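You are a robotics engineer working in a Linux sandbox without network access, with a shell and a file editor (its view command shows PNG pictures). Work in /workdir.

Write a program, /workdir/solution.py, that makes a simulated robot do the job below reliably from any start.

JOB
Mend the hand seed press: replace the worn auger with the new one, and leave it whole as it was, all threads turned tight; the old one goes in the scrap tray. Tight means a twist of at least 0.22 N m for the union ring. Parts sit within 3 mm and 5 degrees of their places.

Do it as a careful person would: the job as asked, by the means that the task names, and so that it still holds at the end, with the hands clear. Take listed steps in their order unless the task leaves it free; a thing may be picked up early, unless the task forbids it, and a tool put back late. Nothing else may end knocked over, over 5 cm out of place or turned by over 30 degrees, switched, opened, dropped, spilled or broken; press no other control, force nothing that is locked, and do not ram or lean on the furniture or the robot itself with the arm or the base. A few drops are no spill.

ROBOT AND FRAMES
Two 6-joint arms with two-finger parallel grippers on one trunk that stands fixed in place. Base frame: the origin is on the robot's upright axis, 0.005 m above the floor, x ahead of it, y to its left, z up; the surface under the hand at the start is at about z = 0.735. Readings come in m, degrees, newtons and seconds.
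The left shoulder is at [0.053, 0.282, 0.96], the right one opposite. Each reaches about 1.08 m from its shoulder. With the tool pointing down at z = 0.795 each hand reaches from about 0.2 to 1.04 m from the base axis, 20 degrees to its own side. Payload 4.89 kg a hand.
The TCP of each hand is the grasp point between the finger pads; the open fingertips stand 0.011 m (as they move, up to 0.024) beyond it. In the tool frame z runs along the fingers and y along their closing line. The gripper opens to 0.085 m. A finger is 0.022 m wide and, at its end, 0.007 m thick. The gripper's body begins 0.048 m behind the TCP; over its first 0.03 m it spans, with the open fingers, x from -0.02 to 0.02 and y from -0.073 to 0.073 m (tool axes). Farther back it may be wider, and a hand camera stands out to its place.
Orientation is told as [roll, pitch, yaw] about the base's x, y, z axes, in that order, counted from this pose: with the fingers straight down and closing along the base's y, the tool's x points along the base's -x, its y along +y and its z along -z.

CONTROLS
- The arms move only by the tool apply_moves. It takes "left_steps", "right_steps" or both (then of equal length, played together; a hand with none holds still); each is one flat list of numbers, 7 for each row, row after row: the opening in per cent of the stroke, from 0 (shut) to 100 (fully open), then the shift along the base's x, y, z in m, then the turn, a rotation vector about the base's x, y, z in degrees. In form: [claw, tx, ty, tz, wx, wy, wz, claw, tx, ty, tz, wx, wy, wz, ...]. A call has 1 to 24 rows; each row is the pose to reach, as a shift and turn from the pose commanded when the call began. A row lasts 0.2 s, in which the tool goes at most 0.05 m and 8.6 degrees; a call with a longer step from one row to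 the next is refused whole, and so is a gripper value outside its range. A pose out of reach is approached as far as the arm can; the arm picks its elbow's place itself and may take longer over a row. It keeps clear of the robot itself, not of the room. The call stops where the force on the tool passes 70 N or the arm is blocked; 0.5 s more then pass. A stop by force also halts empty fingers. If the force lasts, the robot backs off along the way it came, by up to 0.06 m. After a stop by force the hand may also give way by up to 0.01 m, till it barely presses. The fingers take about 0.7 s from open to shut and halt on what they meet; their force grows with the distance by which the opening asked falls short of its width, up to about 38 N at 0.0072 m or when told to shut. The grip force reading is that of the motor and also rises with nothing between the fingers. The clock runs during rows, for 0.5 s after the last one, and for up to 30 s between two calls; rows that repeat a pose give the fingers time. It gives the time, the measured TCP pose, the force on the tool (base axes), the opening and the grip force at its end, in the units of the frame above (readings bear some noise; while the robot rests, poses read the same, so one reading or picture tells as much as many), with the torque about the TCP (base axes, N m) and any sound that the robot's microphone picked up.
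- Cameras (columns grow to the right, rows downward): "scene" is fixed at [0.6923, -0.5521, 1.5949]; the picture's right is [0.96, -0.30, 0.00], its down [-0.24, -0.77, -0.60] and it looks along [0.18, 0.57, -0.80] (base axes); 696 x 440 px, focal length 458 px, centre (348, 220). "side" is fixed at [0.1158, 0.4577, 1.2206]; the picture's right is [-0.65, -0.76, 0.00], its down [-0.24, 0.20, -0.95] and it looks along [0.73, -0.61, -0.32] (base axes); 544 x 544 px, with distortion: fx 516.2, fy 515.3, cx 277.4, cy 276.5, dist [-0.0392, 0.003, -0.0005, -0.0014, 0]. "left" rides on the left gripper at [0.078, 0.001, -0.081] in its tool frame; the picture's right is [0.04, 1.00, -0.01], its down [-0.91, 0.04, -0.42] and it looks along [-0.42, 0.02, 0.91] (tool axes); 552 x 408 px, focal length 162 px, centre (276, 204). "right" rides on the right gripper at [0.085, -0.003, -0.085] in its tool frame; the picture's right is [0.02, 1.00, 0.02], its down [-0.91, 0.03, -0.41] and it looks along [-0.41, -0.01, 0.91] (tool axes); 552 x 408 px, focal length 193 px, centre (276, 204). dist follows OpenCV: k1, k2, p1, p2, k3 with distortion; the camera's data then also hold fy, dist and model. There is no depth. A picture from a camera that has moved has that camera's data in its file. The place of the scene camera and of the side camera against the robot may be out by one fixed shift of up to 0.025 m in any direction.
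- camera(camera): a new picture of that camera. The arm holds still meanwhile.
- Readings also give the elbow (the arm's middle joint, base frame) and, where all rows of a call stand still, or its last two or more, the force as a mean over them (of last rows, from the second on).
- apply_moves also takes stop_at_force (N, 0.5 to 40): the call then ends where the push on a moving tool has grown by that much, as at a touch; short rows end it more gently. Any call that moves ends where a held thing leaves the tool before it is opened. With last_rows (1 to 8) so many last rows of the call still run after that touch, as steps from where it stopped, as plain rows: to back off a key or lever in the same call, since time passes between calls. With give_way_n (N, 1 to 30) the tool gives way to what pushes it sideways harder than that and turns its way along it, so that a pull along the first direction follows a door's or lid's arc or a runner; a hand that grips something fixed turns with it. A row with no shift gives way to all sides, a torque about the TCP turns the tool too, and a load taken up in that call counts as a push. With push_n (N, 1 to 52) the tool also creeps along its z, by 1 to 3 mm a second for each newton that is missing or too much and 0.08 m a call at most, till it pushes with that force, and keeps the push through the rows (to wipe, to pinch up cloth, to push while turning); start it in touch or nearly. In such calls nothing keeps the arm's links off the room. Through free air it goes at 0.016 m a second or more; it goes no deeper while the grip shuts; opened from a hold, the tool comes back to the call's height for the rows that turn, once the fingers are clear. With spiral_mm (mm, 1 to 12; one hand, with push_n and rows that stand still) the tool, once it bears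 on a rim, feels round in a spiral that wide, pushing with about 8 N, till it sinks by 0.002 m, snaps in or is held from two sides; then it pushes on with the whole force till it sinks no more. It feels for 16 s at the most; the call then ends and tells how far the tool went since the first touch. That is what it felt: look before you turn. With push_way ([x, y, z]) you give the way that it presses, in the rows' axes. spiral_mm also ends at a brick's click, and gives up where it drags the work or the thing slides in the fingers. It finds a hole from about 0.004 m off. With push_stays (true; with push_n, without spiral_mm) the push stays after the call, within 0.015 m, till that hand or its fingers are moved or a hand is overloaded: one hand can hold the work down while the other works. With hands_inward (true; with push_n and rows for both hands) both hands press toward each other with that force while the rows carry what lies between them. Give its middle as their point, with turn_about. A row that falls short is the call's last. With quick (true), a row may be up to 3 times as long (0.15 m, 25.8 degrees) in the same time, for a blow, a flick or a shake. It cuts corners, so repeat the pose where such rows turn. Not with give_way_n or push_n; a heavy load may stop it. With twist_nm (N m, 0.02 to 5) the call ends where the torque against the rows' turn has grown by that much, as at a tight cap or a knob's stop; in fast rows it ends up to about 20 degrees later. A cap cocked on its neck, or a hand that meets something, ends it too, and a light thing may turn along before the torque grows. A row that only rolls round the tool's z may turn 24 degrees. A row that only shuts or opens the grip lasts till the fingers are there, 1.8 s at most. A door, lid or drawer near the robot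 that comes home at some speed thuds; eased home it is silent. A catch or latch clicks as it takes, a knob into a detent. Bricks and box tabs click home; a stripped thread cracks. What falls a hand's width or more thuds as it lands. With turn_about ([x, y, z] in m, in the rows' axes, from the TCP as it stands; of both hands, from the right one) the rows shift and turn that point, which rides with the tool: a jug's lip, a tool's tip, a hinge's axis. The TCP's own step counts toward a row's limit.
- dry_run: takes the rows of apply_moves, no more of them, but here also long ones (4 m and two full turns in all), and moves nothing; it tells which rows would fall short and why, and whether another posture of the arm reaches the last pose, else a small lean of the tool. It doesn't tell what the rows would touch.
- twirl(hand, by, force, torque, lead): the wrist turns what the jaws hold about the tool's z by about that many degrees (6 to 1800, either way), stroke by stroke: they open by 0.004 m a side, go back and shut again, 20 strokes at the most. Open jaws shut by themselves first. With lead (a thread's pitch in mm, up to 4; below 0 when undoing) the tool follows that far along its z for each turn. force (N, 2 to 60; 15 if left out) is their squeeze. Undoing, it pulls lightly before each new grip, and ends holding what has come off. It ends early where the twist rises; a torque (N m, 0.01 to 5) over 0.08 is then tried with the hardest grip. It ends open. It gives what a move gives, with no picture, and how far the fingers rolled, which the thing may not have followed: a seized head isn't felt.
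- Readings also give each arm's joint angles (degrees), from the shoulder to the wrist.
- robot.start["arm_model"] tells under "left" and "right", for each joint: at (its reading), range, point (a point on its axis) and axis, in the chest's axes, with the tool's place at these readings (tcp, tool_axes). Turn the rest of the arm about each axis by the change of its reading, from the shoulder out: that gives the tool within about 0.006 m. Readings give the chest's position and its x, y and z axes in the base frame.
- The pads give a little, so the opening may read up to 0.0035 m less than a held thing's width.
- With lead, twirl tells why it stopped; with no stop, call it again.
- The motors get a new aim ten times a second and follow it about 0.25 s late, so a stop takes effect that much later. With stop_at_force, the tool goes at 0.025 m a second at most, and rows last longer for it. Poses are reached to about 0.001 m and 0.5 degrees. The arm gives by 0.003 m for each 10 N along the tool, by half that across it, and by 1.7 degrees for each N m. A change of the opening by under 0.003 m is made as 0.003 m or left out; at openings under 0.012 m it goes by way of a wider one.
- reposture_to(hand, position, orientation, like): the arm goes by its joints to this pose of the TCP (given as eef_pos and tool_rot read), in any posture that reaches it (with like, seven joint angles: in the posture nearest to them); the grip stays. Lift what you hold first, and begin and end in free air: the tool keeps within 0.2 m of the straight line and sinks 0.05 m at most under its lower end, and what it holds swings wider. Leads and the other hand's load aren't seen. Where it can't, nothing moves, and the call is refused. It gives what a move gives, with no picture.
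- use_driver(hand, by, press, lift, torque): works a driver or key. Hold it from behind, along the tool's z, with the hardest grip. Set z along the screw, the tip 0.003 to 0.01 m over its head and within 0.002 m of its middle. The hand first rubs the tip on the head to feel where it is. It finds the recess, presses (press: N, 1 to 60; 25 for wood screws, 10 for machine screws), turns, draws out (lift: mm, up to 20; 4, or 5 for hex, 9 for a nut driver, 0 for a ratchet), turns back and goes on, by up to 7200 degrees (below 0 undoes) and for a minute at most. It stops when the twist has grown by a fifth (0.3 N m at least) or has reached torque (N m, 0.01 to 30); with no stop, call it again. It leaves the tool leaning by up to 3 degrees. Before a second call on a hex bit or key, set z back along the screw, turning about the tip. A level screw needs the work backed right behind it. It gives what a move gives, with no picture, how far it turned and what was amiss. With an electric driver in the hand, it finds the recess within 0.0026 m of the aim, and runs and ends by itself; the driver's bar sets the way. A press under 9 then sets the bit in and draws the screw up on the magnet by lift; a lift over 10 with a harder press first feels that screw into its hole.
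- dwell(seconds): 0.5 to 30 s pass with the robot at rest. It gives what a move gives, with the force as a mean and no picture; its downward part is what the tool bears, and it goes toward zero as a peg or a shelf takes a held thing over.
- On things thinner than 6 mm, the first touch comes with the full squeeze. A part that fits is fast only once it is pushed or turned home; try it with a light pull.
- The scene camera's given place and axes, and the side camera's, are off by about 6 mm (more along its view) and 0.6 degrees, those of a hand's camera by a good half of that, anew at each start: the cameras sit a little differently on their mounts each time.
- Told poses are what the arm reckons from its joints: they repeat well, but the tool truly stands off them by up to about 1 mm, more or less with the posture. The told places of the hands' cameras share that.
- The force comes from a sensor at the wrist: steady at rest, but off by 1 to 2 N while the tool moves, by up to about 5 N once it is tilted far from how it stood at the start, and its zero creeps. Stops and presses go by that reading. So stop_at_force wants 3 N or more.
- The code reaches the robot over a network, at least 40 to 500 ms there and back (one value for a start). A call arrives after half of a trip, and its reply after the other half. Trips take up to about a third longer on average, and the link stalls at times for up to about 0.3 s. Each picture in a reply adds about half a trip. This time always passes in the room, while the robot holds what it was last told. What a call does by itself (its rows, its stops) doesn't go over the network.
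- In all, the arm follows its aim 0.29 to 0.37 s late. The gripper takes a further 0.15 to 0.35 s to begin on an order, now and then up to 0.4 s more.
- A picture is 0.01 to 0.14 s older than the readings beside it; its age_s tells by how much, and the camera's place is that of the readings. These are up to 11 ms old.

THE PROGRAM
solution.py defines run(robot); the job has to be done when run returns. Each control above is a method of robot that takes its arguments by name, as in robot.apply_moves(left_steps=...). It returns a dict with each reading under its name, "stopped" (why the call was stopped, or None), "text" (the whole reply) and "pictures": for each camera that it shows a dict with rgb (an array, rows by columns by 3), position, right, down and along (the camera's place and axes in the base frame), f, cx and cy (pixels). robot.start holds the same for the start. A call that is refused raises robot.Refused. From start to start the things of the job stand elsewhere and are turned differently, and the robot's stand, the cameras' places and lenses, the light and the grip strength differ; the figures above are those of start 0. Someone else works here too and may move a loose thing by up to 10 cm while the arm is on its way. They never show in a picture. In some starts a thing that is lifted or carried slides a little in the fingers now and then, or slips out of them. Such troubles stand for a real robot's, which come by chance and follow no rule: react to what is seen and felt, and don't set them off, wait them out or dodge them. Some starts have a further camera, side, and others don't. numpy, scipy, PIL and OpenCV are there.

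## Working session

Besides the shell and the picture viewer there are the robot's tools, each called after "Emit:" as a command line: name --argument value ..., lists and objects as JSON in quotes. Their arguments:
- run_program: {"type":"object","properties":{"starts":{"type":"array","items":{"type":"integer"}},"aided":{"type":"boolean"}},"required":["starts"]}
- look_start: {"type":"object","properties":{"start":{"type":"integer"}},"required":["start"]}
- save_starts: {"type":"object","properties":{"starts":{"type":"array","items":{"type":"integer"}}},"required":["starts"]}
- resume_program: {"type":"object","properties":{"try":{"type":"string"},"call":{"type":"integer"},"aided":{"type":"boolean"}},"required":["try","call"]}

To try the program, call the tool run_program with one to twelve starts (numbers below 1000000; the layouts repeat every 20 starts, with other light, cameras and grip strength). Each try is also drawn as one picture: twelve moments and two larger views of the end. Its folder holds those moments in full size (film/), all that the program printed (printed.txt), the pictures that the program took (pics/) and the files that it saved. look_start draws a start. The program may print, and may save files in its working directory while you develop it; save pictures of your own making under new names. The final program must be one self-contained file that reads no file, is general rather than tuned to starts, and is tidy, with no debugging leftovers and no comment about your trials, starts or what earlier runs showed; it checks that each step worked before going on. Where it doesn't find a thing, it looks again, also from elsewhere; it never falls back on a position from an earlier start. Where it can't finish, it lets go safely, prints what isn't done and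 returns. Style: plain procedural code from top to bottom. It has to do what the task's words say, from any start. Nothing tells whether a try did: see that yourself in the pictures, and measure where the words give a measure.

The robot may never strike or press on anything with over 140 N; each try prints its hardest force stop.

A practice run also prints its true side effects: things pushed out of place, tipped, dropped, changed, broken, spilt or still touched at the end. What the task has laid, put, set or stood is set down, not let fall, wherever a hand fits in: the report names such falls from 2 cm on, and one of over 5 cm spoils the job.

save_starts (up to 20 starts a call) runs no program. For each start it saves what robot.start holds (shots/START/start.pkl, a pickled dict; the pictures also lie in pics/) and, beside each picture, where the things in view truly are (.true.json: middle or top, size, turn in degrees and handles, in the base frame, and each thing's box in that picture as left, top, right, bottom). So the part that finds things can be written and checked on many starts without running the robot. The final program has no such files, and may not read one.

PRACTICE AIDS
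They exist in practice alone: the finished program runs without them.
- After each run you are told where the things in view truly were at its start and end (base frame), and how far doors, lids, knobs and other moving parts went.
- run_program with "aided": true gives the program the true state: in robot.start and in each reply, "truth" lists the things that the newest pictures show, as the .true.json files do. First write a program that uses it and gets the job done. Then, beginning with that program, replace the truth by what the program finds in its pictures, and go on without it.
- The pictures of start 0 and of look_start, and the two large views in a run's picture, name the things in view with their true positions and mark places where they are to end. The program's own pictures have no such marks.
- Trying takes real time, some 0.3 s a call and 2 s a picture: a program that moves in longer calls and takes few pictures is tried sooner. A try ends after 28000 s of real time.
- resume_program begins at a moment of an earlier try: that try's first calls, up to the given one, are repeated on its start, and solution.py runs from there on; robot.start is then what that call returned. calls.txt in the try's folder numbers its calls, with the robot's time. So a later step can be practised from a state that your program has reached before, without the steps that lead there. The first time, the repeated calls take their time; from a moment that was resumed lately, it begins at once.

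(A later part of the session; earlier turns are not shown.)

```bash
cd /workdir/dev; cat > p0_head.py <<'E'
"""Mend the hand seed press: swap its worn auger for the new one and close it up tight.

Lengths are in metres and angles in degrees. A pose is [x, y, z, yaw, lean, tilt] in the base
frame: the fingers are tilted from straight down toward the yaw and leant about that direction.
A rod is a long round part, given as its foot and the unit axis from the foot to the tip.
"""
from itertools import combinations, product
from types import SimpleNamespace

import cv2
import numpy as np
from scipy import ndimage
from scipy.optimize import least_squares, minimize
from scipy.spatial.transform import Rotation

UP = np.array([0.0, 0.0, 1.0])
SIDE = {"left": 1, "right": -1}
FINGERS_DOWN = np.diag([-1.0, 1.0, -1.0])
STROKE = 0.085

# Proportions of the press at scale 1; heights are counted from the bench.
AUGER_LENGTH, AUGER_WIDTH, AUGER_SEAT = 0.134, 0.022, 0.017
BARREL_LENGTH, BARREL_WIDTH, NECK_TOP = 0.105, 0.033, 0.073
RING_WIDTH, RING_HEIGHT, THREAD_PITCH = 0.057, 0.072, 0.002


class Trouble(Exception):
    """A step cannot be finished."""


class Dropped(Exception):
    """The held part has left the fingers."""

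E
cat > p1_move.py <<'E'

# ---------------------------------------------------------------- poses and plain moves

def unit(vector):
    return vector / np.linalg.norm(vector, axis=-1, keepdims=True)


def heading(yaw):
    yaw = np.radians(yaw)
    return np.stack([np.cos(yaw), np.sin(yaw), 0 * yaw], axis=-1)


def bearing(vector):
    return np.degrees(np.arctan2(vector[..., 1], vector[..., 0]))


def wrap(angle):
    return (angle + 180) % 360 - 180


def axes_of(pose):
    """The tool's axes as columns, for one pose or many."""
    angles = np.asarray(pose)[..., 3:] * [1, 1, -1]
    return Rotation.from_euler("ZXY", angles, degrees=True).as_matrix() @ FINGERS_DOWN


def pose_at(point, offset, yaw, tilt, lean=0.0):
    """The pose that brings the tool-frame offset to the point."""
    pose = np.array([0, 0, 0, yaw, lean, tilt], float)
    pose[:3] = point - axes_of(pose) @ offset
    return pose


def shifted(pose, shift):
    return np.concatenate([pose[:3] + shift, pose[3:]])


def measured(job, hand):
    turn = Rotation.from_euler("xyz", job.reading[hand + "_tool_rot"], degrees=True)
    angles = turn.as_euler("ZXY", degrees=True) * [1, 1, -1]
    return np.concatenate([job.reading[hand + "_eef_pos"], angles])


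def gap_of(job, hand):
    return job.reading[hand + "_finger_gap"]


def line(start, end, step=0.04, turn=7.5):
    """Evenly spaced poses after start, up to end."""
    change = end - start
    angle = np.hypot(change[3], change[5]) + abs(change[4])
    count = max(1, int(np.ceil(max(np.linalg.norm(change[:3]) / step, angle / turn))))
    return list(np.linspace(start, end, count + 1)[1:])


def play(job, hand, poses, **limits):
    """Run the hand through the poses, one row each. Returns why it was stopped, or None."""
    for first in range(0, len(poses), 24):
        origin, batch = job.aim[hand], np.array(poses[first:first + 24])
        turns = Rotation.from_matrix(axes_of(batch) @ axes_of(origin).T).as_rotvec(degrees=True)
        claw = np.full(len(batch), 100 * job.opening[hand] / STROKE)
        rows = np.column_stack([claw, batch[:, :3] - origin[:3], turns])
        reply = job.robot.apply_moves(**{hand + "_steps": rows.ravel().tolist()}, **limits)
        job.reading.update(reply)
        stopped = reply["stopped"] or ("out of reach" if "out of reach" in reply["text"] else None)
        job.aim[hand] = measured(job, hand) if stopped or "push_n" in limits else batch[-1]
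        check_load(job, hand)
        if stopped:
            return stopped
    return None


def check_load(job, hand):
    load = job.load[hand]
    if load and gap_of(job, hand) < 0.6 * load.part.width:
        job.load[hand] = None
        raise Dropped(load.part.name)


def move(job, hand, goal, step=0.04, turn=7.5, **limits):
    return play(job, hand, line(job.aim[hand], goal, step, turn) + [goal], **limits)


def set_jaws(job, hand, opening):
    job.opening[hand] = float(np.clip(opening, 0, STROKE))
    play(job, hand, [job.aim[hand]] * 2)


def feel(job, hand, shift, force, step=0.003):
    """Move slowly by the shift until the force is met. Returns whether it was."""
    return bool(move(job, hand, shifted(job.aim[hand], shift), step, stop_at_force=force))


# ---------------------------------------------------------------- reach and room

# Balls (x, y, z, radius) that cover the hand behind its fingers, in the tool frame.
HAND_BALLS = np.array([
    [0, 0.05, -0.066, 0.024], [0, -0.05, -0.066, 0.024], [0, 0, -0.075, 0.028],
    [0.085, 0, -0.1, 0.022], [0.05, 0, -0.112, 0.016], [-0.04, 0, -0.104, 0.024],
    [0, 0, -0.125, 0.042], [0, 0, -0.165, 0.045], [0, 0, -0.21, 0.052], [0, 0, -0.255, 0.055]])


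def wrist_of(hand, poses):
    """For each pose: how far the arm is from its limits, and two points along its wrist."""
    axes = axes_of(poses)
    shoulder = np.array([0.06, 0.42 * SIDE[hand], 0.96])
    wrist = poses[:, :3] - 0.242 * axes[:, :, 2]
    span = np.maximum(np.linalg.norm((wrist - shoulder)[:, :2], axis=1), 0.14)
    swing = bearing(wrist - shoulder) + np.degrees(np.arcsin(SIDE[hand] * 0.134 / span))
    across = heading(swing + 90)
    link = unit(np.cross(axes[:, :, 2], across))
    joint = wrist - 0.1 * link
    forearm = joint + 0.134 * SIDE[hand] * across
    stretch = np.linalg.norm(forearm - shoulder, axis=1)
    roll = np.degrees(np.arccos(np.clip(-np.sum(link * axes[:, :, 0], axis=1), -1, 1)))
    roll = np.max([roll, abs(poses[:, 3] - swing), abs(poses[:, 3])], axis=0)
    spare = np.min([0.81 - stretch, stretch - 0.25, joint[:, 0] - 0.22,
                    0.6 - abs(forearm[:, 1]), (168 - roll) / 500], axis=0)
    return spare, np.stack([joint, forearm], axis=1)


def room(job, hand, poses, ignore=(), opening=None, load=None):
    """For each pose, the least margin of the hand to its reach, the bench and the obstacles."""
    poses = np.atleast_2d(poses)
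    half = (gap_of(job, hand) if opening is None else opening) / 2
    fingers = [[0, side * (half + out), z, radius] for side in (1, -1) for out, z, radius
               in ((0.004, 0.008, 0.011), (0.008, -0.014, 0.013), (0.016, -0.038, 0.018))]
    balls = np.vstack([fingers, HAND_BALLS])
    if load:
        balls = np.vstack([balls] + [[*(load.foot + load.axis * along), load.part.girth / 2]
                                     for along in np.linspace(0, load.part.length, 7)])
    spare, wrist = wrist_of(hand, poses)
    centres = poses[:, None, :3] + np.einsum("nij,mj->nmi", axes_of(poses), balls[:, :3])
    centres = np.concatenate([centres, wrist], axis=1)
    radii = np.append(balls[:, 3], [0.062, 0.062])
    gaps = centres[..., 2] - job.bench
    if "bench" in ignore:
        gaps[:, :len(fingers)] = 1
    for name, capsules in job.obstacles.items():
        for start, end, radius in [] if name in ignore else capsules:
            way = end - start
            along = np.clip((centres - start) @ way / (way @ way), 0, 1)
            distance = np.linalg.norm(centres - start - along[..., None] * way, axis=-1)
            gaps = np.minimum(gaps, distance - radius)
    return np.minimum(spare, (gaps - radii).min(axis=1))


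def choose(poses, margins, costs, enough=0.02):
    """The cheapest pose among those with about the most room, or None if none has any."""
    margins = np.minimum(margins, enough)
    if margins.max() <= 0:
        return None
    return poses[int(np.argmin(np.where(margins >= 0.8 * margins.max(), costs, np.inf)))]


def travel(job, hand, goal):
    """Go to the goal through free air: up, across and down, as low as there is room."""
    start, load = measured(job, hand), job.load[hand]
    job.aim[hand] = start
    wanted = min(0.025, room(job, hand, [start, goal], load=load).min() - 0.003)
    best, best_margin = None, -np.inf
    for rise, fall in sorted(product((0, 0.04, 0.08, 0.13, 0.19, 0.26), repeat=2), key=sum):
        corners = [start, shifted(start, rise * UP), shifted(goal, fall * UP), goal]
        legs = [leg for leg in zip(corners, corners[1:]) if not np.allclose(*leg)]
        samples = [pose for leg in legs for pose in line(*leg, 0.015, 5)] + [goal]
        margin = room(job, hand, samples, load=load).min()
        if margin > best_margin + 0.001:
            best, best_margin = legs, margin
        if best_margin >= wanted:
            break
    step = 0.025 if load else 0.04
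    stopped = play(job, hand, [pose for leg in best for pose in line(*leg, step) + [leg[1]]])
    if stopped:
        set_jaws(job, hand, job.opening[hand])
        raise Trouble(f"the {hand} arm was stopped on its way ({stopped})")


def natural_yaw(hand, point):
    return bearing(point - np.array([0.06, 0.28 * SIDE[hand], 0]))


def park(job, hand):
    """Take the hand to its own side, out of the other's way, with any load kept upright."""
    tilt = job.aim[hand][5] if job.load[hand] else 0
    travel(job, hand, np.array([0.52, 0.43 * SIDE[hand], job.bench + 0.28, 0, 0, tilt]))

E
cat > d_log.py <<'E'

# ---- dev only
import pickle, sys, traceback
np.set_printoptions(precision=4,suppress=True,linewidth=200)
DEV=SimpleNamespace(T={},n=0,job=None,last={},calls=0,save=True)
def dev_note(r):
    job=DEV.job
    for t in (r.get('truth') or []):
        o=DEV.T.get(t['name']);DEV.T[t['name']]=t
        k='centre' if 'centre' in t else 'top'
        held=[h for h in SIDE if job and job.load[h] and job.load[h].part.name in t['name']]
        if held:
            h=held[0];job.reading.update(r);p=measured(job,h);v=np.round(axes_of(p).T@(np.array(t['centre'])-p[:3])*1000,1)
            l=DEV.last.get(t['name'])
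            if l is None or np.linalg.norm(v-l)>1.8: print('   INHAND','first' if l is None else 'CHANGED',r['time'],t['name'],v,'tilt',t['tilt'],'yaw',t['yaw'],'tool',p,'gap',r[h+'_finger_gap']);DEV.last[t['name']]=v
        else:
            DEV.last.pop(t['name'],None)
            if o and np.linalg.norm(np.array(o[k])-t[k])>.008 and not(t['name']=='union ring' and any(job.load[h] and job.load[h].part.name=='barrel' for h in SIDE)): print('   MOVED',r['time'],t['name'],o[k],t[k],o.get('yaw'),t.get('yaw'),t.get('tilt'))
    return r
class Spy:
    def __init__(s,robot): s.r=robot;s.start=dev_note(robot.start)
    def __getattr__(s,name):
        def f(**kw):
            r=getattr(s.r,name)(**kw);DEV.calls+=1
            extra=[l[:150] for l in r['text'].split('\n') if (not l.startswith(('left_','right_','chest','time','taken','truth'))) and name!='camera']
            if name=='apply_moves':
                h='left' if 'left_steps' in kw else 'right'
                fr=[x.name for x in traceback.extract_stack()[:-2] if x.name not in('<module>','run','real_run','move')][-3:]
                print(DEV.calls,r['time'],h[0],'/'.join(fr),r[h+'_eef_pos'],r[h+'_tool_rot'],'F',r[h+'_ft_force'],'M',r[h+'_wrist_torque'],'g',r[h+'_finger_gap'],r[h+'_finger_force'],*[e.replace('the force on the tool changed by as much as was asked; the commanded pose now lies on the row\'s line, as far along as','TOUCH') for e in extra])
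            elif extra: print(DEV.calls,name,extra)
            dev_note(r)
            if name=='camera' and DEV.save:
                DEV.n+=1;c=kw['camera'];tag=[x.name for x in traceback.extract_stack() if x.name not in('f','snap','look_from','look_at')][-1]
                pickle.dump((r['pictures'][c],{**{k:v for k,v in r.items() if k!='pictures'},'T':dict(DEV.T),'call':DEV.calls}),open(f'x{DEV.n:03d}_{tag}_{c}.pkl','wb'))
                print(DEV.calls,r['time'],'PIC',DEV.n,tag,c)
            return r
        return f
real_run=run;real_new_job=new_job
def new_job(robot):
    DEV.job=real_new_job(robot);return DEV.job
def run(robot):
    out=sys.stdout;sys.stdout=open('log.txt','w',buffering=1)
    try: real_run(Spy(robot))
    except Exception: traceback.print_exc(file=sys.stdout)
    finally:
        sys.stdout=out
        L=open('log.txt').read().split('\n')
        print('\n'.join([l[:200] for l in L if l and not l[0].isdigit() and not l.startswith(('#','   INHAND first'))][-12:]))
E
```

```text
(no output)
```

```bash
cd /workdir/dev; cat > p3_job.py <<'E'

# ---------------------------------------------------------------- the union ring

def ring_pose(job, yaw, height):
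    return pose_at(job.press + (height + 0.005) * UP, [0, 0, 0.008], yaw, 51)


def ring_arc(job, yaws, heights, turn=7.5):
    count = int(abs(yaws[1] - yaws[0]) / turn) + 2
    return [ring_pose(job, *at) for at in zip(np.linspace(*yaws, count), np.linspace(*heights, count))]


def ring_sweep(job, hand):
    """The widest range of yaws through which the hand can turn the ring."""
    yaws = np.arange(-110, 111, 5)
    poses = [ring_pose(job, yaw, RING_HEIGHT * job.scale) for yaw in yaws]
    runs, count = ndimage.label(room(job, hand, poses, ["press"], STROKE) > 0.012)
    if not count:
        return 0, 0
    run = yaws[runs == 1 + np.argmax(np.bincount(runs)[1:])]
    low = np.clip(natural_yaw(hand, job.press) - 55, run[0], max(run[0], run[-1] - 110))
    return low, min(low + 110, run[-1])


def backed_off(pose, distance=0.08):
    return shifted(pose, -distance * axes_of(pose)[:, 2])


def go_to_ring(job, height):
    """Bring a hand's open jaws round the ring. Returns the hand and its range of yaws."""
    sweeps = {hand: ring_sweep(job, hand) for hand in ("right", "left")}
    hand = max(sweeps, key=lambda name: min(50, sweeps[name][1] - sweeps[name][0]))
    low, high = sweeps[hand]
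    if high - low < 15:
        raise Trouble("there is no room to turn the union ring")
    clear_other(job, hand)
    pose = ring_pose(job, (low + high) / 2, height)
    job.opening[hand] = STROKE
    travel(job, hand, backed_off(pose))
    if move(job, hand, pose, 0.005, stop_at_force=8):
        move(job, hand, backed_off(pose))
        raise Trouble("the hand met something on its way to the union ring")
    return hand, low, high


def grip_ring(job, hand, yaw, height):
    """Swing round to the yaw and grip. Where the hand is drawn aside, the axis is put right."""
    set_jaws(job, hand, RING_WIDTH * job.scale + 0.016)
    play(job, hand, ring_arc(job, (job.aim[hand][3], yaw), (height, height)))
    job.aim[hand] = measured(job, hand)
    move(job, hand, ring_pose(job, yaw, height))
    set_jaws(job, hand, 0)
    if abs(gap_of(job, hand) - RING_WIDTH * job.scale) > 0.006:
        raise Trouble("the union ring is not between the fingers")
    across = heading(yaw + 90)
    job.press = job.press + across * (across @ (measured(job, hand) - job.aim[hand])[:3])


def leave_ring(job, hand, yaw, height):
    set_jaws(job, hand, STROKE)
    play(job, hand, ring_arc(job, (job.aim[hand][3], yaw), (height, height)))
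    move(job, hand, backed_off(job.aim[hand]), 0.02)


def undo_ring(job):
    """Turn the ring stroke by stroke until a light pull lifts it."""
    height = RING_HEIGHT * job.scale + job.undone * THREAD_PITCH * job.scale / 360
    hand, low, high = go_to_ring(job, height)
    lead = THREAD_PITCH * job.scale * (high - low) / 360
    free = False
    while not free and job.undone < 2500:
        grip_ring(job, hand, low, height)
        play(job, hand, ring_arc(job, (low, high), (height, height + lead)))
        height, job.undone = height + lead, job.undone + high - low
        before = measured(job, hand)[2]
        move(job, hand, ring_pose(job, high, height + 0.004), 0.002)
        free = measured(job, hand)[2] - before > 0.0028
        move(job, hand, ring_pose(job, high, height), 0.002)
    leave_ring(job, hand, (low + high) / 2, height)
    print("# undone", job.undone, hand, low, high, job.press)
    if not free:
        raise Trouble("the union ring does not come off its thread")


def ring_twist(job, hand, yaw, height):
    """Grip the ring afresh and wind it on slowly. Returns the twist that it stands, in N m."""
    grip_ring(job, hand, yaw, height)
    twists = []
    for angle in (0, 1.5, 3, 4.5):
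        play(job, hand, [ring_pose(job, yaw - angle, height)] * 4)
        twists.append(job.reading[hand + "_wrist_torque"][2])
    print("# twists", twists)
    return max(twists) - twists[0]


def tighten_ring(job):
    height = RING_HEIGHT * job.scale + job.undone * THREAD_PITCH * job.scale / 360
    hand, low, high = go_to_ring(job, height)
    turned, twist = 0, 0
    while twist < 0.32 and turned < job.undone + 900:
        grip_ring(job, hand, high, height)
        lower = max(RING_HEIGHT * job.scale, height - THREAD_PITCH * job.scale * (high - low) / 360)
        stopped = play(job, hand, ring_arc(job, (high, low), (height, lower), 5), twist_nm=0.35)
        turned += high - job.aim[hand][3]
        height += (lower - height) * (high - job.aim[hand][3]) / (high - low)
        if stopped:
            twist = ring_twist(job, hand, (low + high) / 2, height)
    leave_ring(job, hand, (low + high) / 2, height)
    print("ring", job.undone, round(turned), round(twist, 2))
    if twist < 0.32:
        raise Trouble("the union ring does not get tight")


# ---------------------------------------------------------------- taking and setting down

def clear_other(job, hand):
    other = "left" if hand == "right" else "right"
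    if job.aim[other][1] * SIDE[other] < 0.4 or job.aim[other][0] > 0.55:
        park(job, other)


def take_standing(job, hand, part, foot, grip_height, tilt, depth, lift):
    """Grip an upright part from the side and draw it straight up."""
    clear_other(job, hand)
    opening = min(STROKE, part.width + 0.036)
    yaws = np.arange(-90, 91, 5)
    poses = np.array([pose_at(foot + grip_height * UP, [0, 0, depth], yaw, tilt) for yaw in yaws])
    ignore = [part.name] + ["press"] * bool(np.linalg.norm((foot - job.press)[:2]) < 0.02)
    margins = np.minimum(room(job, hand, poses, ignore, opening),
                         room(job, hand, poses + [0, 0, lift, 0, 0, 0], ignore, opening))
    pose = choose(poses, margins, abs(yaws - natural_yaw(hand, foot)))
    if pose is None:
        raise Trouble(f"there is no room to grip the {part.name}")
    job.opening[hand] = opening
    travel(job, hand, shifted(pose, 0.03 * UP - 0.06 * heading(pose[3])))
    snap(job, hand)
    if np.linalg.norm(find_part(job, hand, part).foot - foot) > 0.008:
        return False
    job.aim[hand] = measured(job, hand)
    if move(job, hand, pose, 0.005, stop_at_force=6):
        raise Trouble(f"the hand met something on its way to the {part.name}")
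    snap(job, hand)
    set_jaws(job, hand, 0)
    if abs(gap_of(job, hand) - part.width) > 0.005:
        raise Trouble(f"the {part.name} is not between the fingers")
    axes = axes_of(pose)
    job.load[hand] = SimpleNamespace(part=part, foot=axes.T @ (foot - pose[:3]), axis=axes.T @ UP,
                                     yaw=pose[3], tilt=tilt)
    job.obstacles.pop(part.name, None)
    snap(job, hand)
    if feel(job, hand, 0.03 * UP, 15, 0.005):
        raise Trouble(f"the {part.name} is stuck")
    move(job, hand, shifted(pose, lift * UP), 0.015)
    snap(job, hand)
    return True


def lay_in_tray(job, hand):
    load = job.load[hand]
    for attempt in range(3):
        tray = job.tray
        middle = load.foot + load.axis * load.part.length / 2
        options = list(product((0, 180), (0, -12, 12, -24, 24), (0, -10, 10)))
        poses = np.array([pose_at(tray.centre + (0.004 + load.part.width / 2) * UP, middle,
                                  wrap(tray.yaw + flip + skew), load.tilt - 90, lean)
                          for flip, skew, lean in options])
        margins = np.minimum(room(job, hand, poses + [0, 0, 0.005, 0, 0, 0], ["bench"], 0.035),
                             room(job, hand, poses + [0, 0, 0.08, 0, 0, 0], [], 0.035))
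        costs = [abs(skew) + 3 * abs(lean) + 0.1 * abs(pose[3]) for (_, skew, lean), pose in zip(options, poses)]
        pose = choose(poses, margins, costs, 0.012)
        if pose is None:
            raise Trouble("the scrap tray is out of reach")
        travel(job, hand, shifted(pose, 0.08 * UP))
        snap(job, hand)
        find_tray(job, hand)
        if np.linalg.norm(job.tray.centre - tray.centre) < 0.008:
            break
    move(job, hand, shifted(pose, 0.04 * UP), 0.015)
    feel(job, hand, -0.05 * UP, 5)
    job.load[hand] = None
    set_jaws(job, hand, load.part.width + 0.014)
    move(job, hand, shifted(job.aim[hand], 0.1 * UP), 0.02)
    snap(job, hand)


def upright_over(job, hand, height, yaw):
    load = job.load[hand]
    return pose_at(job.press + height * UP, load.foot, yaw, load.tilt)


def foot_height(job, hand):
    pose = measured(job, hand)
    return pose[2] + axes_of(pose)[2] @ job.load[hand].foot - job.bench


def fit_auger(job, hand):
    load = job.load[hand]
    seat, mouth = AUGER_SEAT * job.scale, NECK_TOP * job.scale
    yaws = np.arange(-100, 101, 5)
    free = room(job, hand, [upright_over(job, hand, seat, yaw) for yaw in yaws], ["press"])
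    margins = ndimage.minimum_filter1d(free, 25, mode="constant", cval=-1)
    yaw = choose(yaws, margins, abs(yaws - natural_yaw(hand, job.press))) - 60
    travel(job, hand, upright_over(job, hand, mouth + 0.03, yaw))
    snap(job, hand)
    job.aim[hand] = measured(job, hand)
    move(job, hand, upright_over(job, hand, mouth + 0.005, yaw))
    snap(job, hand)
    feel(job, hand, (seat - mouth - 0.012) * UP, 5)
    print("# foot", foot_height(job, hand) - seat)
    for turn in range(6):
        poses = [upright_over(job, hand, foot_height(job, hand), job.aim[hand][3] + 2 * row) for row in range(1, 11)]
        play(job, hand, poses, push_n=7, push_way=[0, 0, -1])
        print("# foot", foot_height(job, hand) - seat, DEV.T['new auger'])
        if foot_height(job, hand) - seat < 0.005:
            break
    feel(job, hand, -0.012 * UP, 8)
    print("# foot", foot_height(job, hand) - seat, DEV.T['new auger'])
    h = foot_height(job, hand)
    y = job.aim[hand][3]
    for a in (5, 10, 15, 10, 5, 0, -5, -10, -5):
        move(job, hand, upright_over(job, hand, h, y + a), turn=2)
        print("# yaw", a, DEV.T['new auger']['yaw'])
    print("seat", round(foot_height(job, hand) - seat, 4), turn)
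    job.load[hand] = None
    set_jaws(job, hand, 0.06)
    snap(job, hand)
    move(job, hand, shifted(job.aim[hand], 0.04 * UP - 0.06 * heading(job.aim[hand][3])), 0.02)
    snap(job, hand)


def fit_barrel(job, hand):
    load = job.load[hand]
    seat, tip = NECK_TOP * job.scale, (AUGER_SEAT + AUGER_LENGTH) * job.scale
    clear_other(job, hand)
    travel(job, hand, upright_over(job, hand, tip + 0.04, load.yaw))
    snap(job, hand)
    job.aim[hand] = measured(job, hand)
    move(job, hand, upright_over(job, hand, tip + 0.02, load.yaw))
    snap(job, hand)
    feel(job, hand, (seat - tip - 0.026) * UP, 9, 0.005)
    print("barrel", round(foot_height(job, hand) - seat, 4))
    job.load[hand] = None
    set_jaws(job, hand, 0.07)
    snap(job, hand)
    move(job, hand, shifted(job.aim[hand], 0.03 * UP - 0.06 * heading(job.aim[hand][3])), 0.02)


def set_press_top(job, top):
    """Enter the press as an obstacle that is built up to this height at scale 1."""
    foot, scale = job.press, job.scale
    job.obstacles["press"] = [(foot, foot + 0.055 * scale * UP, 0.034),
                              (foot, foot + 0.01 * UP, 0.056),
                              (foot + 0.04 * UP, foot + [0.045, 0, 0.04], 0.022),
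                              (foot, foot + (top * scale - 0.012) * UP, 0.018)]


def new_job(robot):
    job = SimpleNamespace(robot=robot, reading=dict(robot.start), obstacles={}, undone=0,
                          opening={hand: STROKE for hand in SIDE}, load={hand: None for hand in SIDE})
    job.aim = {hand: measured(job, hand) for hand in SIDE}
    return job


def run(robot):
    job = new_job(robot)
    find_press(job)
    s = job.scale
    new = SimpleNamespace(name="new auger", length=AUGER_LENGTH * s, width=AUGER_WIDTH * s, girth=AUGER_WIDTH * s)
    worn = SimpleNamespace(**{**vars(new), "name": "worn auger"})
    barrel = SimpleNamespace(name="barrel", length=BARREL_LENGTH * s, width=BARREL_WIDTH * s, girth=RING_WIDTH * s)
    set_press_top(job, NECK_TOP + BARREL_LENGTH)
    find_tray(job, "right")
    find_part(job, "left", new)
    y0 = DEV.T['press barrel']['yaw']; r0 = DEV.T['union ring']
    try:
        dev_survey(job)
        find_tray(job, "right")
        find_part(job, "left", new)
        undo_ring(job)
        take_standing(job, "right", barrel, job.press + NECK_TOP * s * UP, barrel.length - 0.04, 30, 0.003, 0.115)
        set_press_top(job, AUGER_SEAT + AUGER_LENGTH)
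        take_standing(job, "left", worn, job.press + AUGER_SEAT * s * UP, (NECK_TOP - AUGER_SEAT) * s + 0.024, 55, 0.012, 0.09)
        set_press_top(job, NECK_TOP)
        lay_in_tray(job, "left")
        for attempt in range(3):
            try:
                if take_standing(job, "left", new, find_part(job, "left", new).foot, new.length - 0.036, 30, 0.003, 0.06):
                    fit_auger(job, "left")
                    break
            except Dropped:
                job.robot.dwell(seconds=3); snap(job, "left")
                print("DROPPED new auger", DEV.T['new auger'])
                if DEV.T['new auger']['tilt'] > 10:
                    raise
                set_jaws(job, "left", 0.06)
        set_press_top(job, AUGER_SEAT + AUGER_LENGTH)
        fit_barrel(job, "right")
        set_press_top(job, NECK_TOP + BARREL_LENGTH)
        tighten_ring(job)
        park(job, "right")
        park(job, "left")
        snap(job, "scene")
        print("end barrel yaw", y0, DEV.T['press barrel']['yaw'], 'auger', DEV.T['new auger']['yaw'], 'ring', r0['yaw'], r0['centre'], DEV.T['union ring']['yaw'], DEV.T['union ring']['centre'])
    except Dropped as e:
        job.robot.dwell(seconds=3); snap(job, "scene"); snap(job, "left"); snap(job, "right")
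        print("DROPPED", e, job.reading['time'], job.aim, job.bench)
        for n in ('new auger', 'worn auger', 'press barrel', 'union ring'):
            t = DEV.T.get(n); print('  ', n, t and (t['centre'], t['tilt'], t['yaw']))
E
cat > d_truth.py <<'E'

# ---- dev: perception by truth
def snap(job,c): return job.robot.camera(camera=c)['pictures'][c]
def find_press(job):
    T=DEV.T;job.scale=T['new auger']['size'][2]/.134
    c=np.array(T['union ring']['centre']);job.bench=c[2]=T['press barrel']['foot_top_z'][0]-.073*job.scale;job.press=c
    job.obstacles['leaflet']=[(c+[.19+.3*z,-.15,z],c+[.21+.3*z,.3,z],.03) for z in np.arange(.02,.3,.04)]
def find_tray(job,hand):
    t=DEV.T['scrap'];c=np.array(t['top']);c[2]=job.bench
    job.tray=SimpleNamespace(centre=c,yaw=t['yaw'],size=np.array(t['size']))
    u,v=heading(t['yaw'])*(t['size'][0]/2+.003),heading(t['yaw']+90)*(t['size'][1]/2+.003);k=[c+.03*UP+a*u+b*v for a,b in((1,1),(1,-1),(-1,-1),(-1,1))]
    job.obstacles['tray']=[(k[i-1],k[i],.005) for i in range(4)]
def find_part(job,hand,part):
    t=DEV.T['press barrel' if part.name=='barrel' else part.name];f=np.array(t['centre'])-UP*part.length/2
    if part.name=='new auger': job.obstacles[part.name]=[(f,f+UP*part.length,.02)]
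    return SimpleNamespace(foot=f,axis=UP)
def dev_survey(job):
    for h in('left','right'):
        clear_other(job,h)
        for x,y,z,az,t in((.68,.2,.33,30,5),(.7,0,.33,-30,0),(.6,-.1,.3,10,25)):
            travel(job,h,np.array([x,y*SIDE[h]+.03,job.bench+z,az*SIDE[h],0,t]));snap(job,h)
        if h=='left': park(job,h);snap(job,'scene')
    rr=natural_yaw(h,job.press)
    for az,t in((-55,25),(0,35),(45,25)):
        travel(job,h,np.array([*job.press[:2]-.03*heading(rr+az)[:2],job.bench+.23,rr+az,0,t]));snap(job,h)
E
cat > mk.sh <<'E'
#!/bin/sh
cd /workdir/dev; cat "$@" > ../solution.py; python3 -c "import ast;ast.parse(open('/workdir/solution.py').read())"; wc -l ../solution.py
E
chmod +x mk.sh; ./mk.sh p0_head.py p1_move.py p3_job.py d_truth.py d_log.py; df -h /workdir | tail -1; du -sh ../runs/009_start4
```

```text
600 ../solution.py
/dev/vda        252G  2.3G   79G   3% /
65M	../runs/009_start4
```

Emit:
run_program --starts '[9,10]' --aided true

```text
start 9: the program ran to its end; ended at 4 s after 3 calls; force stops 0; side effects: none; picture: runs/010_start9/film.png
truly, at the start (base frame, m): new auger middle [0.852, 0.184, 0.827], turned 174.0 degrees; press barrel middle [0.802, -0.008, 0.875], turned -97.0 degrees; union ring middle [0.802, -0.008, 0.821], turned -97.0 degrees; scrap top [0.716, -0.23, 0.751], turned -85.0 degrees; scrap tray middle [0.716, -0.23, 0.765], turned -85.0 degrees; auger holder middle [0.832, 0.217, 0.771], turned -59.0 degrees
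truly, at the end (base frame, m): new auger middle [0.852, 0.184, 0.827], turned 174.0 degrees; press barrel middle [0.802, -0.008, 0.875], turned -97.0 degrees; union ring middle [0.802, -0.008, 0.821], turned -97.0 degrees; scrap top [0.716, -0.23, 0.751], turned -85.0 degrees; auger holder middle [0.832, 0.217, 0.771], turned -59.0 degrees; scrap tray middle [0.716, -0.23, 0.765], turned -85.0 degrees
    dev_survey(job)
    ~~~~~~~~~~^^^^^
  File "solution.py", line 548, in dev_survey
    travel(job,h,np.array([x,y*SIDE[h]+.03,job.bench+z,az*SIDE[h],0,t]));snap(job,h)
                                                                         ~~~~^^^^^^^
  File "solution.py", line 530, in snap
    def snap(job,c): return job.robot.camera(camera=c)['pictures'][c]
                            ~~~~~~~~~~~~~~~~^^^^^^^^^^
  File "solution.py", line 587, in f
    print(DEV.calls,r['time'],'PIC',DEV.n,tag,c)
                    ~^^^^^^^^
KeyError: 'time'

start 10: the program ran to its end; ended at 4 s after 3 calls; force stops 0; side effects: none; picture: runs/010_start10/film.png
truly, at the start (base frame, m): new auger middle [0.801, 0.142, 0.822], turned -33.0 degrees; press barrel middle [0.805, -0.044, 0.87], turned -95.0 degrees; union ring middle [0.805, -0.044, 0.817], turned -95.0 degrees; scrap top [0.755, -0.256, 0.748], turned -79.0 degrees; scrap tray middle [0.755, -0.256, 0.763], turned -79.0 degrees
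truly, at the end (base frame, m): new auger middle [0.801, 0.142, 0.822], turned -33.0 degrees; press barrel middle [0.805, -0.044, 0.87], turned -95.0 degrees; union ring middle [0.805, -0.044, 0.817], turned -95.0 degrees; scrap top [0.755, -0.256, 0.748], turned -79.0 degrees; auger holder middle [0.827, 0.169, 0.767], turned -134.0 degrees; scrap tray middle [0.755, -0.256, 0.763], turned -79.0 degrees
    dev_survey(job)
    ~~~~~~~~~~^^^^^
  File "solution.py", line 548, in dev_survey
    travel(job,h,np.array([x,y*SIDE[h]+.03,job.bench+z,az*SIDE[h],0,t]));snap(job,h)
                                                                         ~~~~^^^^^^^
  File "solution.py", line 530, in snap
    def snap(job,c): return job.robot.camera(camera=c)['pictures'][c]
                            ~~~~~~~~~~~~~~~~^^^^^^^^^^
  File "solution.py", line 587, in f
    print(DEV.calls,r['time'],'PIC',DEV.n,tag,c)
                    ~^^^^^^^^
KeyError: 'time'
```

```bash
cd /workdir/dev; python3 - <<'E'
s=open('d_log.py').read()
s=s.replace("r=getattr(s.r,name)(**kw);DEV.calls+=1","r0=getattr(s.r,name)(**kw);DEV.calls+=1;r={**DEV.job.reading,**r0}").replace("""            return r
        return f""","""            return r0
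        return f""")
s=s.replace("if k!='pictures'}","if k not in('pictures','arm_model','text','truth')}")
open('d_log.py','w').write(s)
E
./mk.sh p0_head.py p1_move.py p3_job.py d_truth.py d_log.py; rm -rf ../runs/010*
```

```text
600 ../solution.py
```

Emit:
run_program --starts '[9]' --aided true

```text
start 9: the program ran to its end; ended at 547 s after 254 calls; force stops 0; side effects: none; picture: runs/011_start9/film.png
truly, at the start (base frame, m): new auger middle [0.852, 0.184, 0.827], turned 174.0 degrees; press barrel middle [0.802, -0.008, 0.875], turned -97.0 degrees; union ring middle [0.802, -0.008, 0.821], turned -97.0 degrees; scrap top [0.716, -0.23, 0.751], turned -85.0 degrees; scrap tray middle [0.716, -0.23, 0.765], turned -85.0 degrees; auger holder middle [0.832, 0.217, 0.771], turned -59.0 degrees
truly, at the end (base frame, m): new auger middle [0.803, -0.009, 0.833], turned 172.0 degrees; press barrel middle [0.802, -0.009, 0.875], turned -95.0 degrees; union ring middle [0.802, -0.008, 0.821], turned -74.0 degrees; worn auger middle [0.721, -0.23, 0.763], turned 5.0 degrees; scrap top [0.716, -0.23, 0.751], turned -85.0 degrees; scrap tray middle [0.716, -0.23, 0.765], turned -85.0 degrees
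   INHAND CHANGED 255.2 worn auger [12.6  0.4 17.7] tilt 90 yaw 5.0 tool [  0.7135  -0.2106   0.8523  95.1424  -0.4927 -34.8015] gap 0.022
   INHAND CHANGED 313.7 new auger [14.3 -1.1 30.7] tilt 0 yaw 172.0 tool [ 0.8002 -0.0075  0.8667 -5.6495 -0.2601 29.9003] gap 0.0224
seat -0.0001 3
barrel 0.0001
ring 1210.0 1185 0.91
end barrel yaw -97.0 -95.0 auger 172.0 ring -97.0 [0.802, -0.008, 0.821] -74.0 [0.802, -0.008, 0.821]
```

```bash
cd /workdir; L=runs/011_start9/log.txt; sed -n '22,40p' $L | cut -c1-190; echo ...; grep -n -A48 'PIC.*fit_auger' $L | head -48 | cut -c1-230; echo ...; tail -22 $L | cut -c1-220
```

```text
22 30.5 r undo_ring/go_to_ring/travel [0.7379, -0.0321, 0.8804] [-0.5, -51.1, 20.5] F [0.7, 0.5, 1.2] M [-0.08, 0.25, -0.03] g 0.0852 0.0 right joints allow a turn about the tool's z of: [17
23 34.6 r _run_code/undo_ring/go_to_ring [0.7967, -0.0106, 0.8301] [-0.6, -51.0, 20.6] F [0.6, 0.6, 0.6] M [-0.06, 0.18, -0.04] g 0.0852 0.0 right joints allow a turn about the tool's z of: 
24 36.2 r undo_ring/grip_ring/set_jaws [0.7967, -0.0106, 0.8302] [-0.6, -51.0, 20.6] F [0.5, 0.5, 0.7] M [-0.06, 0.17, -0.04] g 0.0744 0.1 right joints allow a turn about the tool's z of: [1
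25 38.8 r _run_code/undo_ring/grip_ring [0.7972, -0.0046, 0.8303] [-0.5, -50.9, -34.5] F [-0.5, 1.4, 2.3] M [0.04, 0.23, -0.06] g 0.0744 0.1 right joints allow a turn about the tool's z of: 
26 39.9 r _run_code/undo_ring/grip_ring [0.7969, -0.0046, 0.8293] [0.0, -51.2, -35.0] F [-0.5, 1.6, 2.8] M [0.04, 0.27, -0.08] g 0.0744 0.1 right joints allow a turn about the tool's z of: [
27 42.2 r undo_ring/grip_ring/set_jaws [0.7971, -0.0043, 0.8293] [0.2, -51.1, -35.0] F [0.1, 1.5, 2.8] M [-0.07, 0.18, -0.15] g 0.0584 22.6 right joints allow a turn about the tool's z of: [
28 46.1 r _run_module_as_main/_run_code/undo_ring [0.8002, -0.0132, 0.8307] [0.1, -51.1, 75.2] F [-1.0, -0.9, -0.4] M [0.26, -0.03, -0.07] g 0.0584 22.6 right joints allow a turn about the t
29 47.7 r _run_module_as_main/_run_code/undo_ring [0.8002, -0.0132, 0.8307] [0.1, -51.1, 75.3] F [-1.9, 1.1, -9.4] M [0.34, -0.12, -0.05] g 0.0584 23.3 right joints allow a turn about the to
30 49.2 r _run_module_as_main/_run_code/undo_ring [0.8002, -0.0132, 0.8307] [0.1, -51.1, 75.3] F [-2.5, 0.7, -1.8] M [0.33, 0.01, 0.02] g 0.0584 22.6 right joints allow a turn about the tool
31 50.8 r undo_ring/grip_ring/set_jaws [0.8007, -0.0135, 0.8304] [0.1, -51.1, 75.3] F [0.0, -1.8, -2.1] M [0.38, -0.05, -0.02] g 0.074 0.1 right joints allow a turn about the tool's z of: [2
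32 54.7 r _run_code/undo_ring/grip_ring [0.7974, -0.0046, 0.8301] [0.3, -51.1, -34.9] F [-0.3, 1.6, 2.1] M [0.0, 0.23, -0.1] g 0.074 0.1 right joints allow a turn about the tool's z of: [120
33 55.9 r _run_code/undo_ring/grip_ring [0.7966, -0.004, 0.8305] [-0.3, -50.8, -34.9] F [-0.3, 1.8, 2.2] M [-0.02, 0.23, -0.11] g 0.074 0.0 right joints allow a turn about the tool's z of: [
34 58.3 r undo_ring/grip_ring/set_jaws [0.7967, -0.0039, 0.8306] [-0.2, -50.8, -34.9] F [-1.1, 1.7, 2.3] M [-0.02, 0.15, -0.09] g 0.0572 23.3 right joints allow a turn about the tool's z of:
35 62.3 r _run_module_as_main/_run_code/undo_ring [0.7998, -0.0145, 0.8317] [-0.5, -50.8, 75.5] F [-2.5, -5.4, -1.9] M [0.31, 0.01, -0.07] g 0.0568 21.5 right joints allow a turn about the t
36 63.8 r _run_module_as_main/_run_code/undo_ring [0.7998, -0.0145, 0.8317] [-0.5, -50.7, 75.5] F [-0.6, -5.6, -9.7] M [0.27, -0.07, -0.01] g 0.0568 21.1 right joints allow a turn about the 
37 65.4 r _run_module_as_main/_run_code/undo_ring [0.7998, -0.0145, 0.8317] [-0.5, -50.7, 75.5] F [-1.4, -5.3, -2.0] M [0.26, 0.05, -0.03] g 0.0568 22.0 right joints allow a turn about the t
38 67.3 r undo_ring/grip_ring/set_jaws [0.7998, -0.0145, 0.8317] [-0.5, -50.7, 75.5] F [0.0, -1.3, -2.0] M [0.34, -0.05, -0.02] g 0.0744 0.1 right joints allow a turn about the tool's z of: 
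39 71.3 r _run_code/undo_ring/grip_ring [0.7974, -0.0039, 0.8314] [0.0, -50.9, -35.1] F [-0.7, 1.6, 2.3] M [0.01, 0.2, -0.06] g 0.0744 0.0 right joints allow a turn about the tool's z of: [1
40 72.4 r _run_code/undo_ring/grip_ring [0.7974, -0.004, 0.8313] [0.0, -50.8, -35.0] F [-0.7, 1.4, 2.3] M [0.03, 0.21, -0.06] g 0.0744 0.1 right joints allow a turn about the tool's z of: [1
...
145:140 281.3 PIC 25 fit_auger left
146-141 282.6 l _run_module_as_main/_run_code/fit_auger [0.8024, -0.0065, 0.929] [0.0, -29.9, -80.1] F [0.0, -0.3, -1.3] M [0.14, -0.01, 0.04] g 0.0224 22.7 left joints allow a turn about the tool's z of: [110.0, -240.0]
147:142 282.6 PIC 26 fit_auger left
148-143 287.3 l _run_code/fit_auger/feel [0.802, -0.0072, 0.877] [-0.1, -29.9, -80.1] F [-0.4, -0.4, -1.0] M [0.12, 0.01, 0.04] g 0.0224 22.9 left joints allow a turn about the tool's z of: [110.0, -240.0] stopped in row 20 (left 
149-# foot 0.01023540126490028
150-144 290.1 l _run_module_as_main/_run_code/fit_auger [0.801, -0.0054, 0.8777] [0.2, -30.3, -60.6] F [-0.5, -0.2, 4.0] M [0.14, 0.07, -0.01] g 0.0224 23.1 left joints allow a turn about the tool's z of: [130.0, -210.0]
151-# foot 0.010947476337385777 {'name': 'new auger', 'centre': [0.801, -0.007, 0.844], 'size': [0.023, 0.023, 0.136], 'yaw': 117.0, 'tilt': 1, 'foot_top_z': [0.775, 0.912]}
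152-145 292.8 l _run_module_as_main/_run_code/fit_auger [0.8018, -0.007, 0.8775] [-0.2, -30.2, -40.2] F [2.0, -1.0, 4.5] M [0.02, 0.08, 0.0] g 0.0224 22.9 left joints allow a turn about the tool's z of: [150.0, -190.0]
153-# foot 0.010744077522282437 {'name': 'new auger', 'centre': [0.802, -0.008, 0.844], 'size': [0.023, 0.023, 0.136], 'yaw': 137.0, 'tilt': 0, 'foot_top_z': [0.776, 0.912]}
154-146 295.6 l _run_module_as_main/_run_code/fit_auger [0.7998, -0.0075, 0.8767] [0.0, -30.1, -20.4] F [2.1, -0.2, 4.7] M [0.1, 0.14, 0.01] g 0.0224 22.9 left joints allow a turn about the tool's z of: [170.0, -170.0]
155-# foot 0.009940518942484579 {'name': 'new auger', 'centre': [0.801, -0.008, 0.843], 'size': [0.023, 0.023, 0.136], 'yaw': 156.0, 'tilt': 1, 'foot_top_z': [0.775, 0.912]}
156-147 298.3 l _run_module_as_main/_run_code/fit_auger [0.801, -0.0087, 0.8669] [0.2, -29.7, -0.4] F [2.3, 0.7, -2.0] M [0.1, 0.07, 0.05] g 0.0224 23.4 left joints allow a turn about the tool's z of: [190.0, -150.0]
157-# foot 0.00013177130414829957 {'name': 'new auger', 'centre': [0.801, -0.009, 0.833], 'size': [0.023, 0.023, 0.136], 'yaw': 176.0, 'tilt': 1, 'foot_top_z': [0.765, 0.901]}
158-148 299.7 l _run_code/fit_auger/feel [0.8013, -0.0088, 0.8669] [0.2, -29.6, -0.4] F [1.8, 0.2, -1.6] M [0.08, 0.12, 0.03] g 0.0224 22.6 left joints allow a turn about the tool's z of: [190.0, -150.0] stopped in row 4 (left han
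159-# foot 0.00013024768447953555 {'name': 'new auger', 'centre': [0.802, -0.009, 0.833], 'size': [0.023, 0.023, 0.136], 'yaw': 176.0, 'tilt': 1, 'foot_top_z': [0.765, 0.901]}
160-149 301.2 l _run_module_as_main/_run_code/fit_auger [0.8003, -0.0077, 0.8667] [-0.2, -30.0, 4.5] F [3.7, -1.2, -3.3] M [0.18, 0.01, -0.06] g 0.0224 22.7 left joints allow a turn about the tool's z of: [200.0, -140.0]
161-# yaw 5 178.0
162-150 302.8 l _run_module_as_main/_run_code/fit_auger [0.8004, -0.0081, 0.8667] [-0.1, -30.1, 9.5] F [3.4, 0.8, -3.1] M [0.26, 0.07, -0.13] g 0.022 23.3 left joints allow a turn about the tool's z of: [200.0, -140.0]
163-# yaw 10 179.0
164-151 304.4 l _run_module_as_main/_run_code/fit_auger [0.8003, -0.0081, 0.8668] [0.0, -30.1, 14.0] F [1.7, -3.0, -3.2] M [0.09, 0.11, -0.19] g 0.0224 22.4 left joints allow a turn about the tool's z of: [210.0, -130.0]
165-# yaw 15 179.0
166-152 305.9 l _run_module_as_main/_run_code/fit_auger [0.8003, -0.0079, 0.8667] [-0.2, -29.9, 9.7] F [0.5, -1.0, -2.3] M [0.1, 0.07, 0.05] g 0.0224 22.8 left joints allow a turn about the tool's z of: [200.0, -140.0]
167-# yaw 10 175.0
168-153 307.5 l _run_module_as_main/_run_code/fit_auger [0.8002, -0.0075, 0.8668] [-0.1, -29.9, 5.0] F [0.6, -1.0, -3.1] M [0.14, 0.05, 0.09] g 0.0224 22.7 left joints allow a turn about the tool's z of: [200.0, -140.0]
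169-# yaw 5 170.0
170-154 309.0 l _run_module_as_main/_run_code/fit_auger [0.7999, -0.0075, 0.8667] [0.0, -30.0, 0.1] F [3.0, -1.0, -2.6] M [0.15, 0.11, 0.23] g 0.022 23.0 left joints allow a turn about the tool's z of: [190.0, -150.0]
171-# yaw 0 167.0
172-155 310.6 l _run_module_as_main/_run_code/fit_auger [0.8003, -0.0073, 0.8667] [-0.3, -30.1, -5.0] F [3.1, -0.1, -3.5] M [0.03, 0.07, 0.37] g 0.0224 23.1 left joints allow a turn about the tool's z of: [190.0, -160.0]
173-# yaw -5 167.0
174-156 312.1 l _run_module_as_main/_run_code/fit_auger [0.7997, -0.007, 0.8667] [-0.3, -30.0, -9.9] F [-1.4, -0.3, -4.0] M [0.08, 0.16, 0.27] g 0.0224 23.3 left joints allow a turn about the tool's z of: [180.0, -160.0]
175-# yaw -10 167.0
176-157 313.7 l _run_module_as_main/_run_code/fit_auger [0.8002, -0.0075, 0.8667] [-0.3, -29.9, -5.5] F [0.7, -0.7, -1.7] M [0.1, 0.05, 0.05] g 0.0224 22.1 left joints allow a turn about the tool's z of: [190.0, -160.0]
177-   INHAND CHANGED 313.7 new auger [14.3 -1.1 30.7] tilt 0 yaw 172.0 tool [ 0.8002 -0.0075  0.8667 -5.6495 -0.2601 29.9003] gap 0.0224
178-# yaw -5 172.0
179-seat -0.0001 3
180-158 315.4 l _run_code/fit_auger/set_jaws [0.8002, -0.0076, 0.8666] [-0.3, -29.9, -5.0] F [1.0, -0.4, -0.5] M [0.07, 0.1, 0.04] g 0.0601 0.1 left joints allow a turn about the tool's z of: [190.0, -160.0]
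181:159 315.4 PIC 27 fit_auger left
182-160 317.2 l _run_module_as_main/_run_code/fit_auger [0.7401, -0.0021, 0.907] [-0.3, -29.9, -5.0] F [0.9, -0.7, -0.5] M [0.09, 0.09, 0.06] g 0.0601 0.0 left joints allow a turn about the tool's z of: [190.0, -150.0]
183:161 317.2 PIC 28 fit_auger left
184-162 320.9 l clear_other/park/travel [0.5204, 0.4301, 1.0267] [0.1, -0.1, -0.1] F [-0.3, -0.7, 0.0] M [0.1, -0.04, -0.01] g 0.0601 0.0 left joints allow a turn about the tool's z of: [150.0, -190.0]
185-163 326.0 r _run_code/fit_barrel/travel [0.8005, -0.0078, 1.0094] [0.2, -30.0, 19.9] F [0.4, 0.3, -4.6] M [-0.04, 0.12, -0.02] g 0.0335 22.5 right joints allow a turn about the tool's z of: [170.0, -170.0]
186-164 326.0 PIC 29 fit_barrel right
187-165 327.3 r _run_module_as_main/_run_code/fit_barrel [0.8007, -0.0094, 0.9896] [-0.4, -30.0, 20.2] F [0.4, 0.8, -4.4] M [-0.12, 0.14, -0.05] g 0.0335 22.5 right joints allow a turn about the tool's z of: [170.0, -170.0]
188-166 327.3 PIC 30 fit_barrel right
189-167 332.7 r _run_code/fit_barrel/feel [0.8004, -0.0088, 0.8903] [-0.3, -30.3, 20.1] F [-0.2, 0.8, -1.4] M [-0.06, 0.06, -0.05] g 0.0335 22.4 right joints allow a turn about the tool's z of: [170.0, -170.0] stopped in row 23 (r
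190-barrel 0.0001
191-168 334.4 r _run_code/fit_barrel/set_jaws [0.8004, -0.0087, 0.8902] [-0.3, -30.3, 20.1] F [0.0, 0.5, 0.6] M [-0.07, 0.09, -0.04] g 0.0705 0.0 right joints allow a turn about the tool's z of: [170.0, -170.0]
192-169 334.4 PIC 31 fit_barrel right
...
236 516.1 r tighten_ring/grip_ring/set_jaws [0.7961, -0.0091, 0.8296] [0.5, -51.0, 15.3] F [0.1, 0.7, 0.5] M [-0.08, 0.13, -0.09] g 0.074 0.0 right joints allow a turn about the tool's z of: [170.0, -170.0]
237 518.7 r _run_code/tighten_ring/grip_ring [0.8006, -0.0139, 0.8299] [0.2, -51.2, 75.1] F [0.0, -1.2, -1.8] M [0.29, -0.04, -0.04] g 0.074 0.0 right joints allow a turn about the tool's z of: [230.0, -110.0]
238 519.9 r _run_code/tighten_ring/grip_ring [0.8005, -0.0138, 0.83] [-0.2, -50.8, 75.4] F [0.2, -1.4, -2.0] M [0.34, -0.02, 0.0] g 0.074 0.1 right joints allow a turn about the tool's z of: [230.0, -110.0]
239 522.3 r tighten_ring/grip_ring/set_jaws [0.8002, -0.0137, 0.8301] [-0.1, -50.8, 75.3] F [1.5, -2.2, -1.8] M [0.48, -0.04, 0.07] g 0.0584 23.3 right joints allow a turn about the tool's z of: [230.0, -110.0]
240 523.4 r _run_module_as_main/_run_code/tighten_ring [0.8002, -0.0118, 0.8302] [0.0, -50.7, 74.0] F [4.0, 2.3, -1.9] M [0.35, -0.04, -0.37] g 0.058 21.8 right joints allow a turn about the tool's z of: [230.0, -110.0] 
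241 525.4 r ring_twist/grip_ring/set_jaws [0.8002, -0.0117, 0.8301] [0.0, -50.8, 74.4] F [0.2, -1.6, -2.0] M [0.34, -0.03, 0.0] g 0.0736 0.0 right joints allow a turn about the tool's z of: [230.0, -110.0]
242 528.0 r tighten_ring/ring_twist/grip_ring [0.7957, -0.012, 0.8305] [-0.1, -51.0, 21.1] F [0.7, 0.8, 0.1] M [-0.08, 0.13, -0.07] g 0.0736 0.2 right joints allow a turn about the tool's z of: [170.0, -170.0]
243 529.1 r tighten_ring/ring_twist/grip_ring [0.7963, -0.0096, 0.8302] [-0.1, -51.0, 20.4] F [0.4, 0.6, 0.5] M [-0.07, 0.15, -0.06] g 0.0736 0.1 right joints allow a turn about the tool's z of: [170.0, -170.0]
244 531.5 r ring_twist/grip_ring/set_jaws [0.7963, -0.0095, 0.8301] [0.1, -51.0, 20.2] F [1.1, -0.9, 0.1] M [0.42, 0.25, 0.25] g 0.0584 22.4 right joints allow a turn about the tool's z of: [170.0, -170.0]
245 533.1 r _run_code/tighten_ring/ring_twist [0.7964, -0.0095, 0.83] [0.3, -51.0, 20.1] F [0.5, 3.0, 0.3] M [-0.35, -0.03, -0.41] g 0.0584 22.5 right joints allow a turn about the tool's z of: [170.0, -170.0]
246 534.6 r _run_code/tighten_ring/ring_twist [0.7963, -0.0094, 0.83] [0.2, -51.0, 19.2] F [2.8, 1.0, 0.1] M [-0.06, 0.06, 0.31] g 0.0584 22.7 right joints allow a turn about the tool's z of: [170.0, -170.0]
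247 536.2 r _run_code/tighten_ring/ring_twist [0.7963, -0.0093, 0.83] [0.2, -51.1, 17.9] F [2.8, 0.6, 0.4] M [-0.05, 0.2, 0.38] g 0.0584 22.8 right joints allow a turn about the tool's z of: [170.0, -170.0]
248 537.8 r _run_code/tighten_ring/ring_twist [0.7964, -0.0091, 0.83] [0.2, -51.0, 16.5] F [1.5, -0.5, 0.7] M [-0.07, 0.19, 0.5] g 0.0584 22.5 right joints allow a turn about the tool's z of: [170.0, -170.0]
# twists [-0.41, 0.31, 0.38, 0.5]
249 539.3 r tighten_ring/leave_ring/set_jaws [0.7952, -0.0093, 0.83] [0.2, -51.0, 15.5] F [0.0, 0.5, 0.6] M [-0.08, 0.14, -0.06] g 0.0848 0.0 right joints allow a turn about the tool's z of: [170.0, -170.0]
250 540.5 r _run_code/tighten_ring/leave_ring [0.7953, -0.0095, 0.8302] [0.2, -51.1, 20.1] F [0.4, 0.9, 0.5] M [-0.1, 0.15, -0.09] g 0.0848 0.1 right joints allow a turn about the tool's z of: [170.0, -170.0]
251 542.4 r _run_code/tighten_ring/leave_ring [0.7374, -0.0309, 0.8803] [0.2, -51.1, 20.1] F [0.6, 0.9, -0.2] M [-0.08, 0.11, -0.08] g 0.0848 0.1 right joints allow a turn about the tool's z of: [170.0, -170.0]
ring 1210.0 1185 0.91
252 545.8 r _run_code/park/travel [0.52, -0.4296, 1.0269] [0.0, 0.2, 0.1] F [-0.2, 0.0, -0.1] M [0.0, -0.01, -0.01] g 0.0848 0.0 right joints allow a turn about the tool's z of: [190.0, -150.0]
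253 546.9 l _run_code/park/travel [0.5197, 0.43, 1.0265] [0.1, -0.1, -0.1] F [-0.4, -0.7, -0.3] M [0.11, -0.06, -0.02] g 0.0601 0.1 left joints allow a turn about the tool's z of: [150.0, -190.0]
254 546.9 PIC 32 run scene
end barrel yaw -97.0 -95.0 auger 172.0 ring -97.0 [0.802, -0.008, 0.821] -74.0 [0.802, -0.008, 0.821]
```

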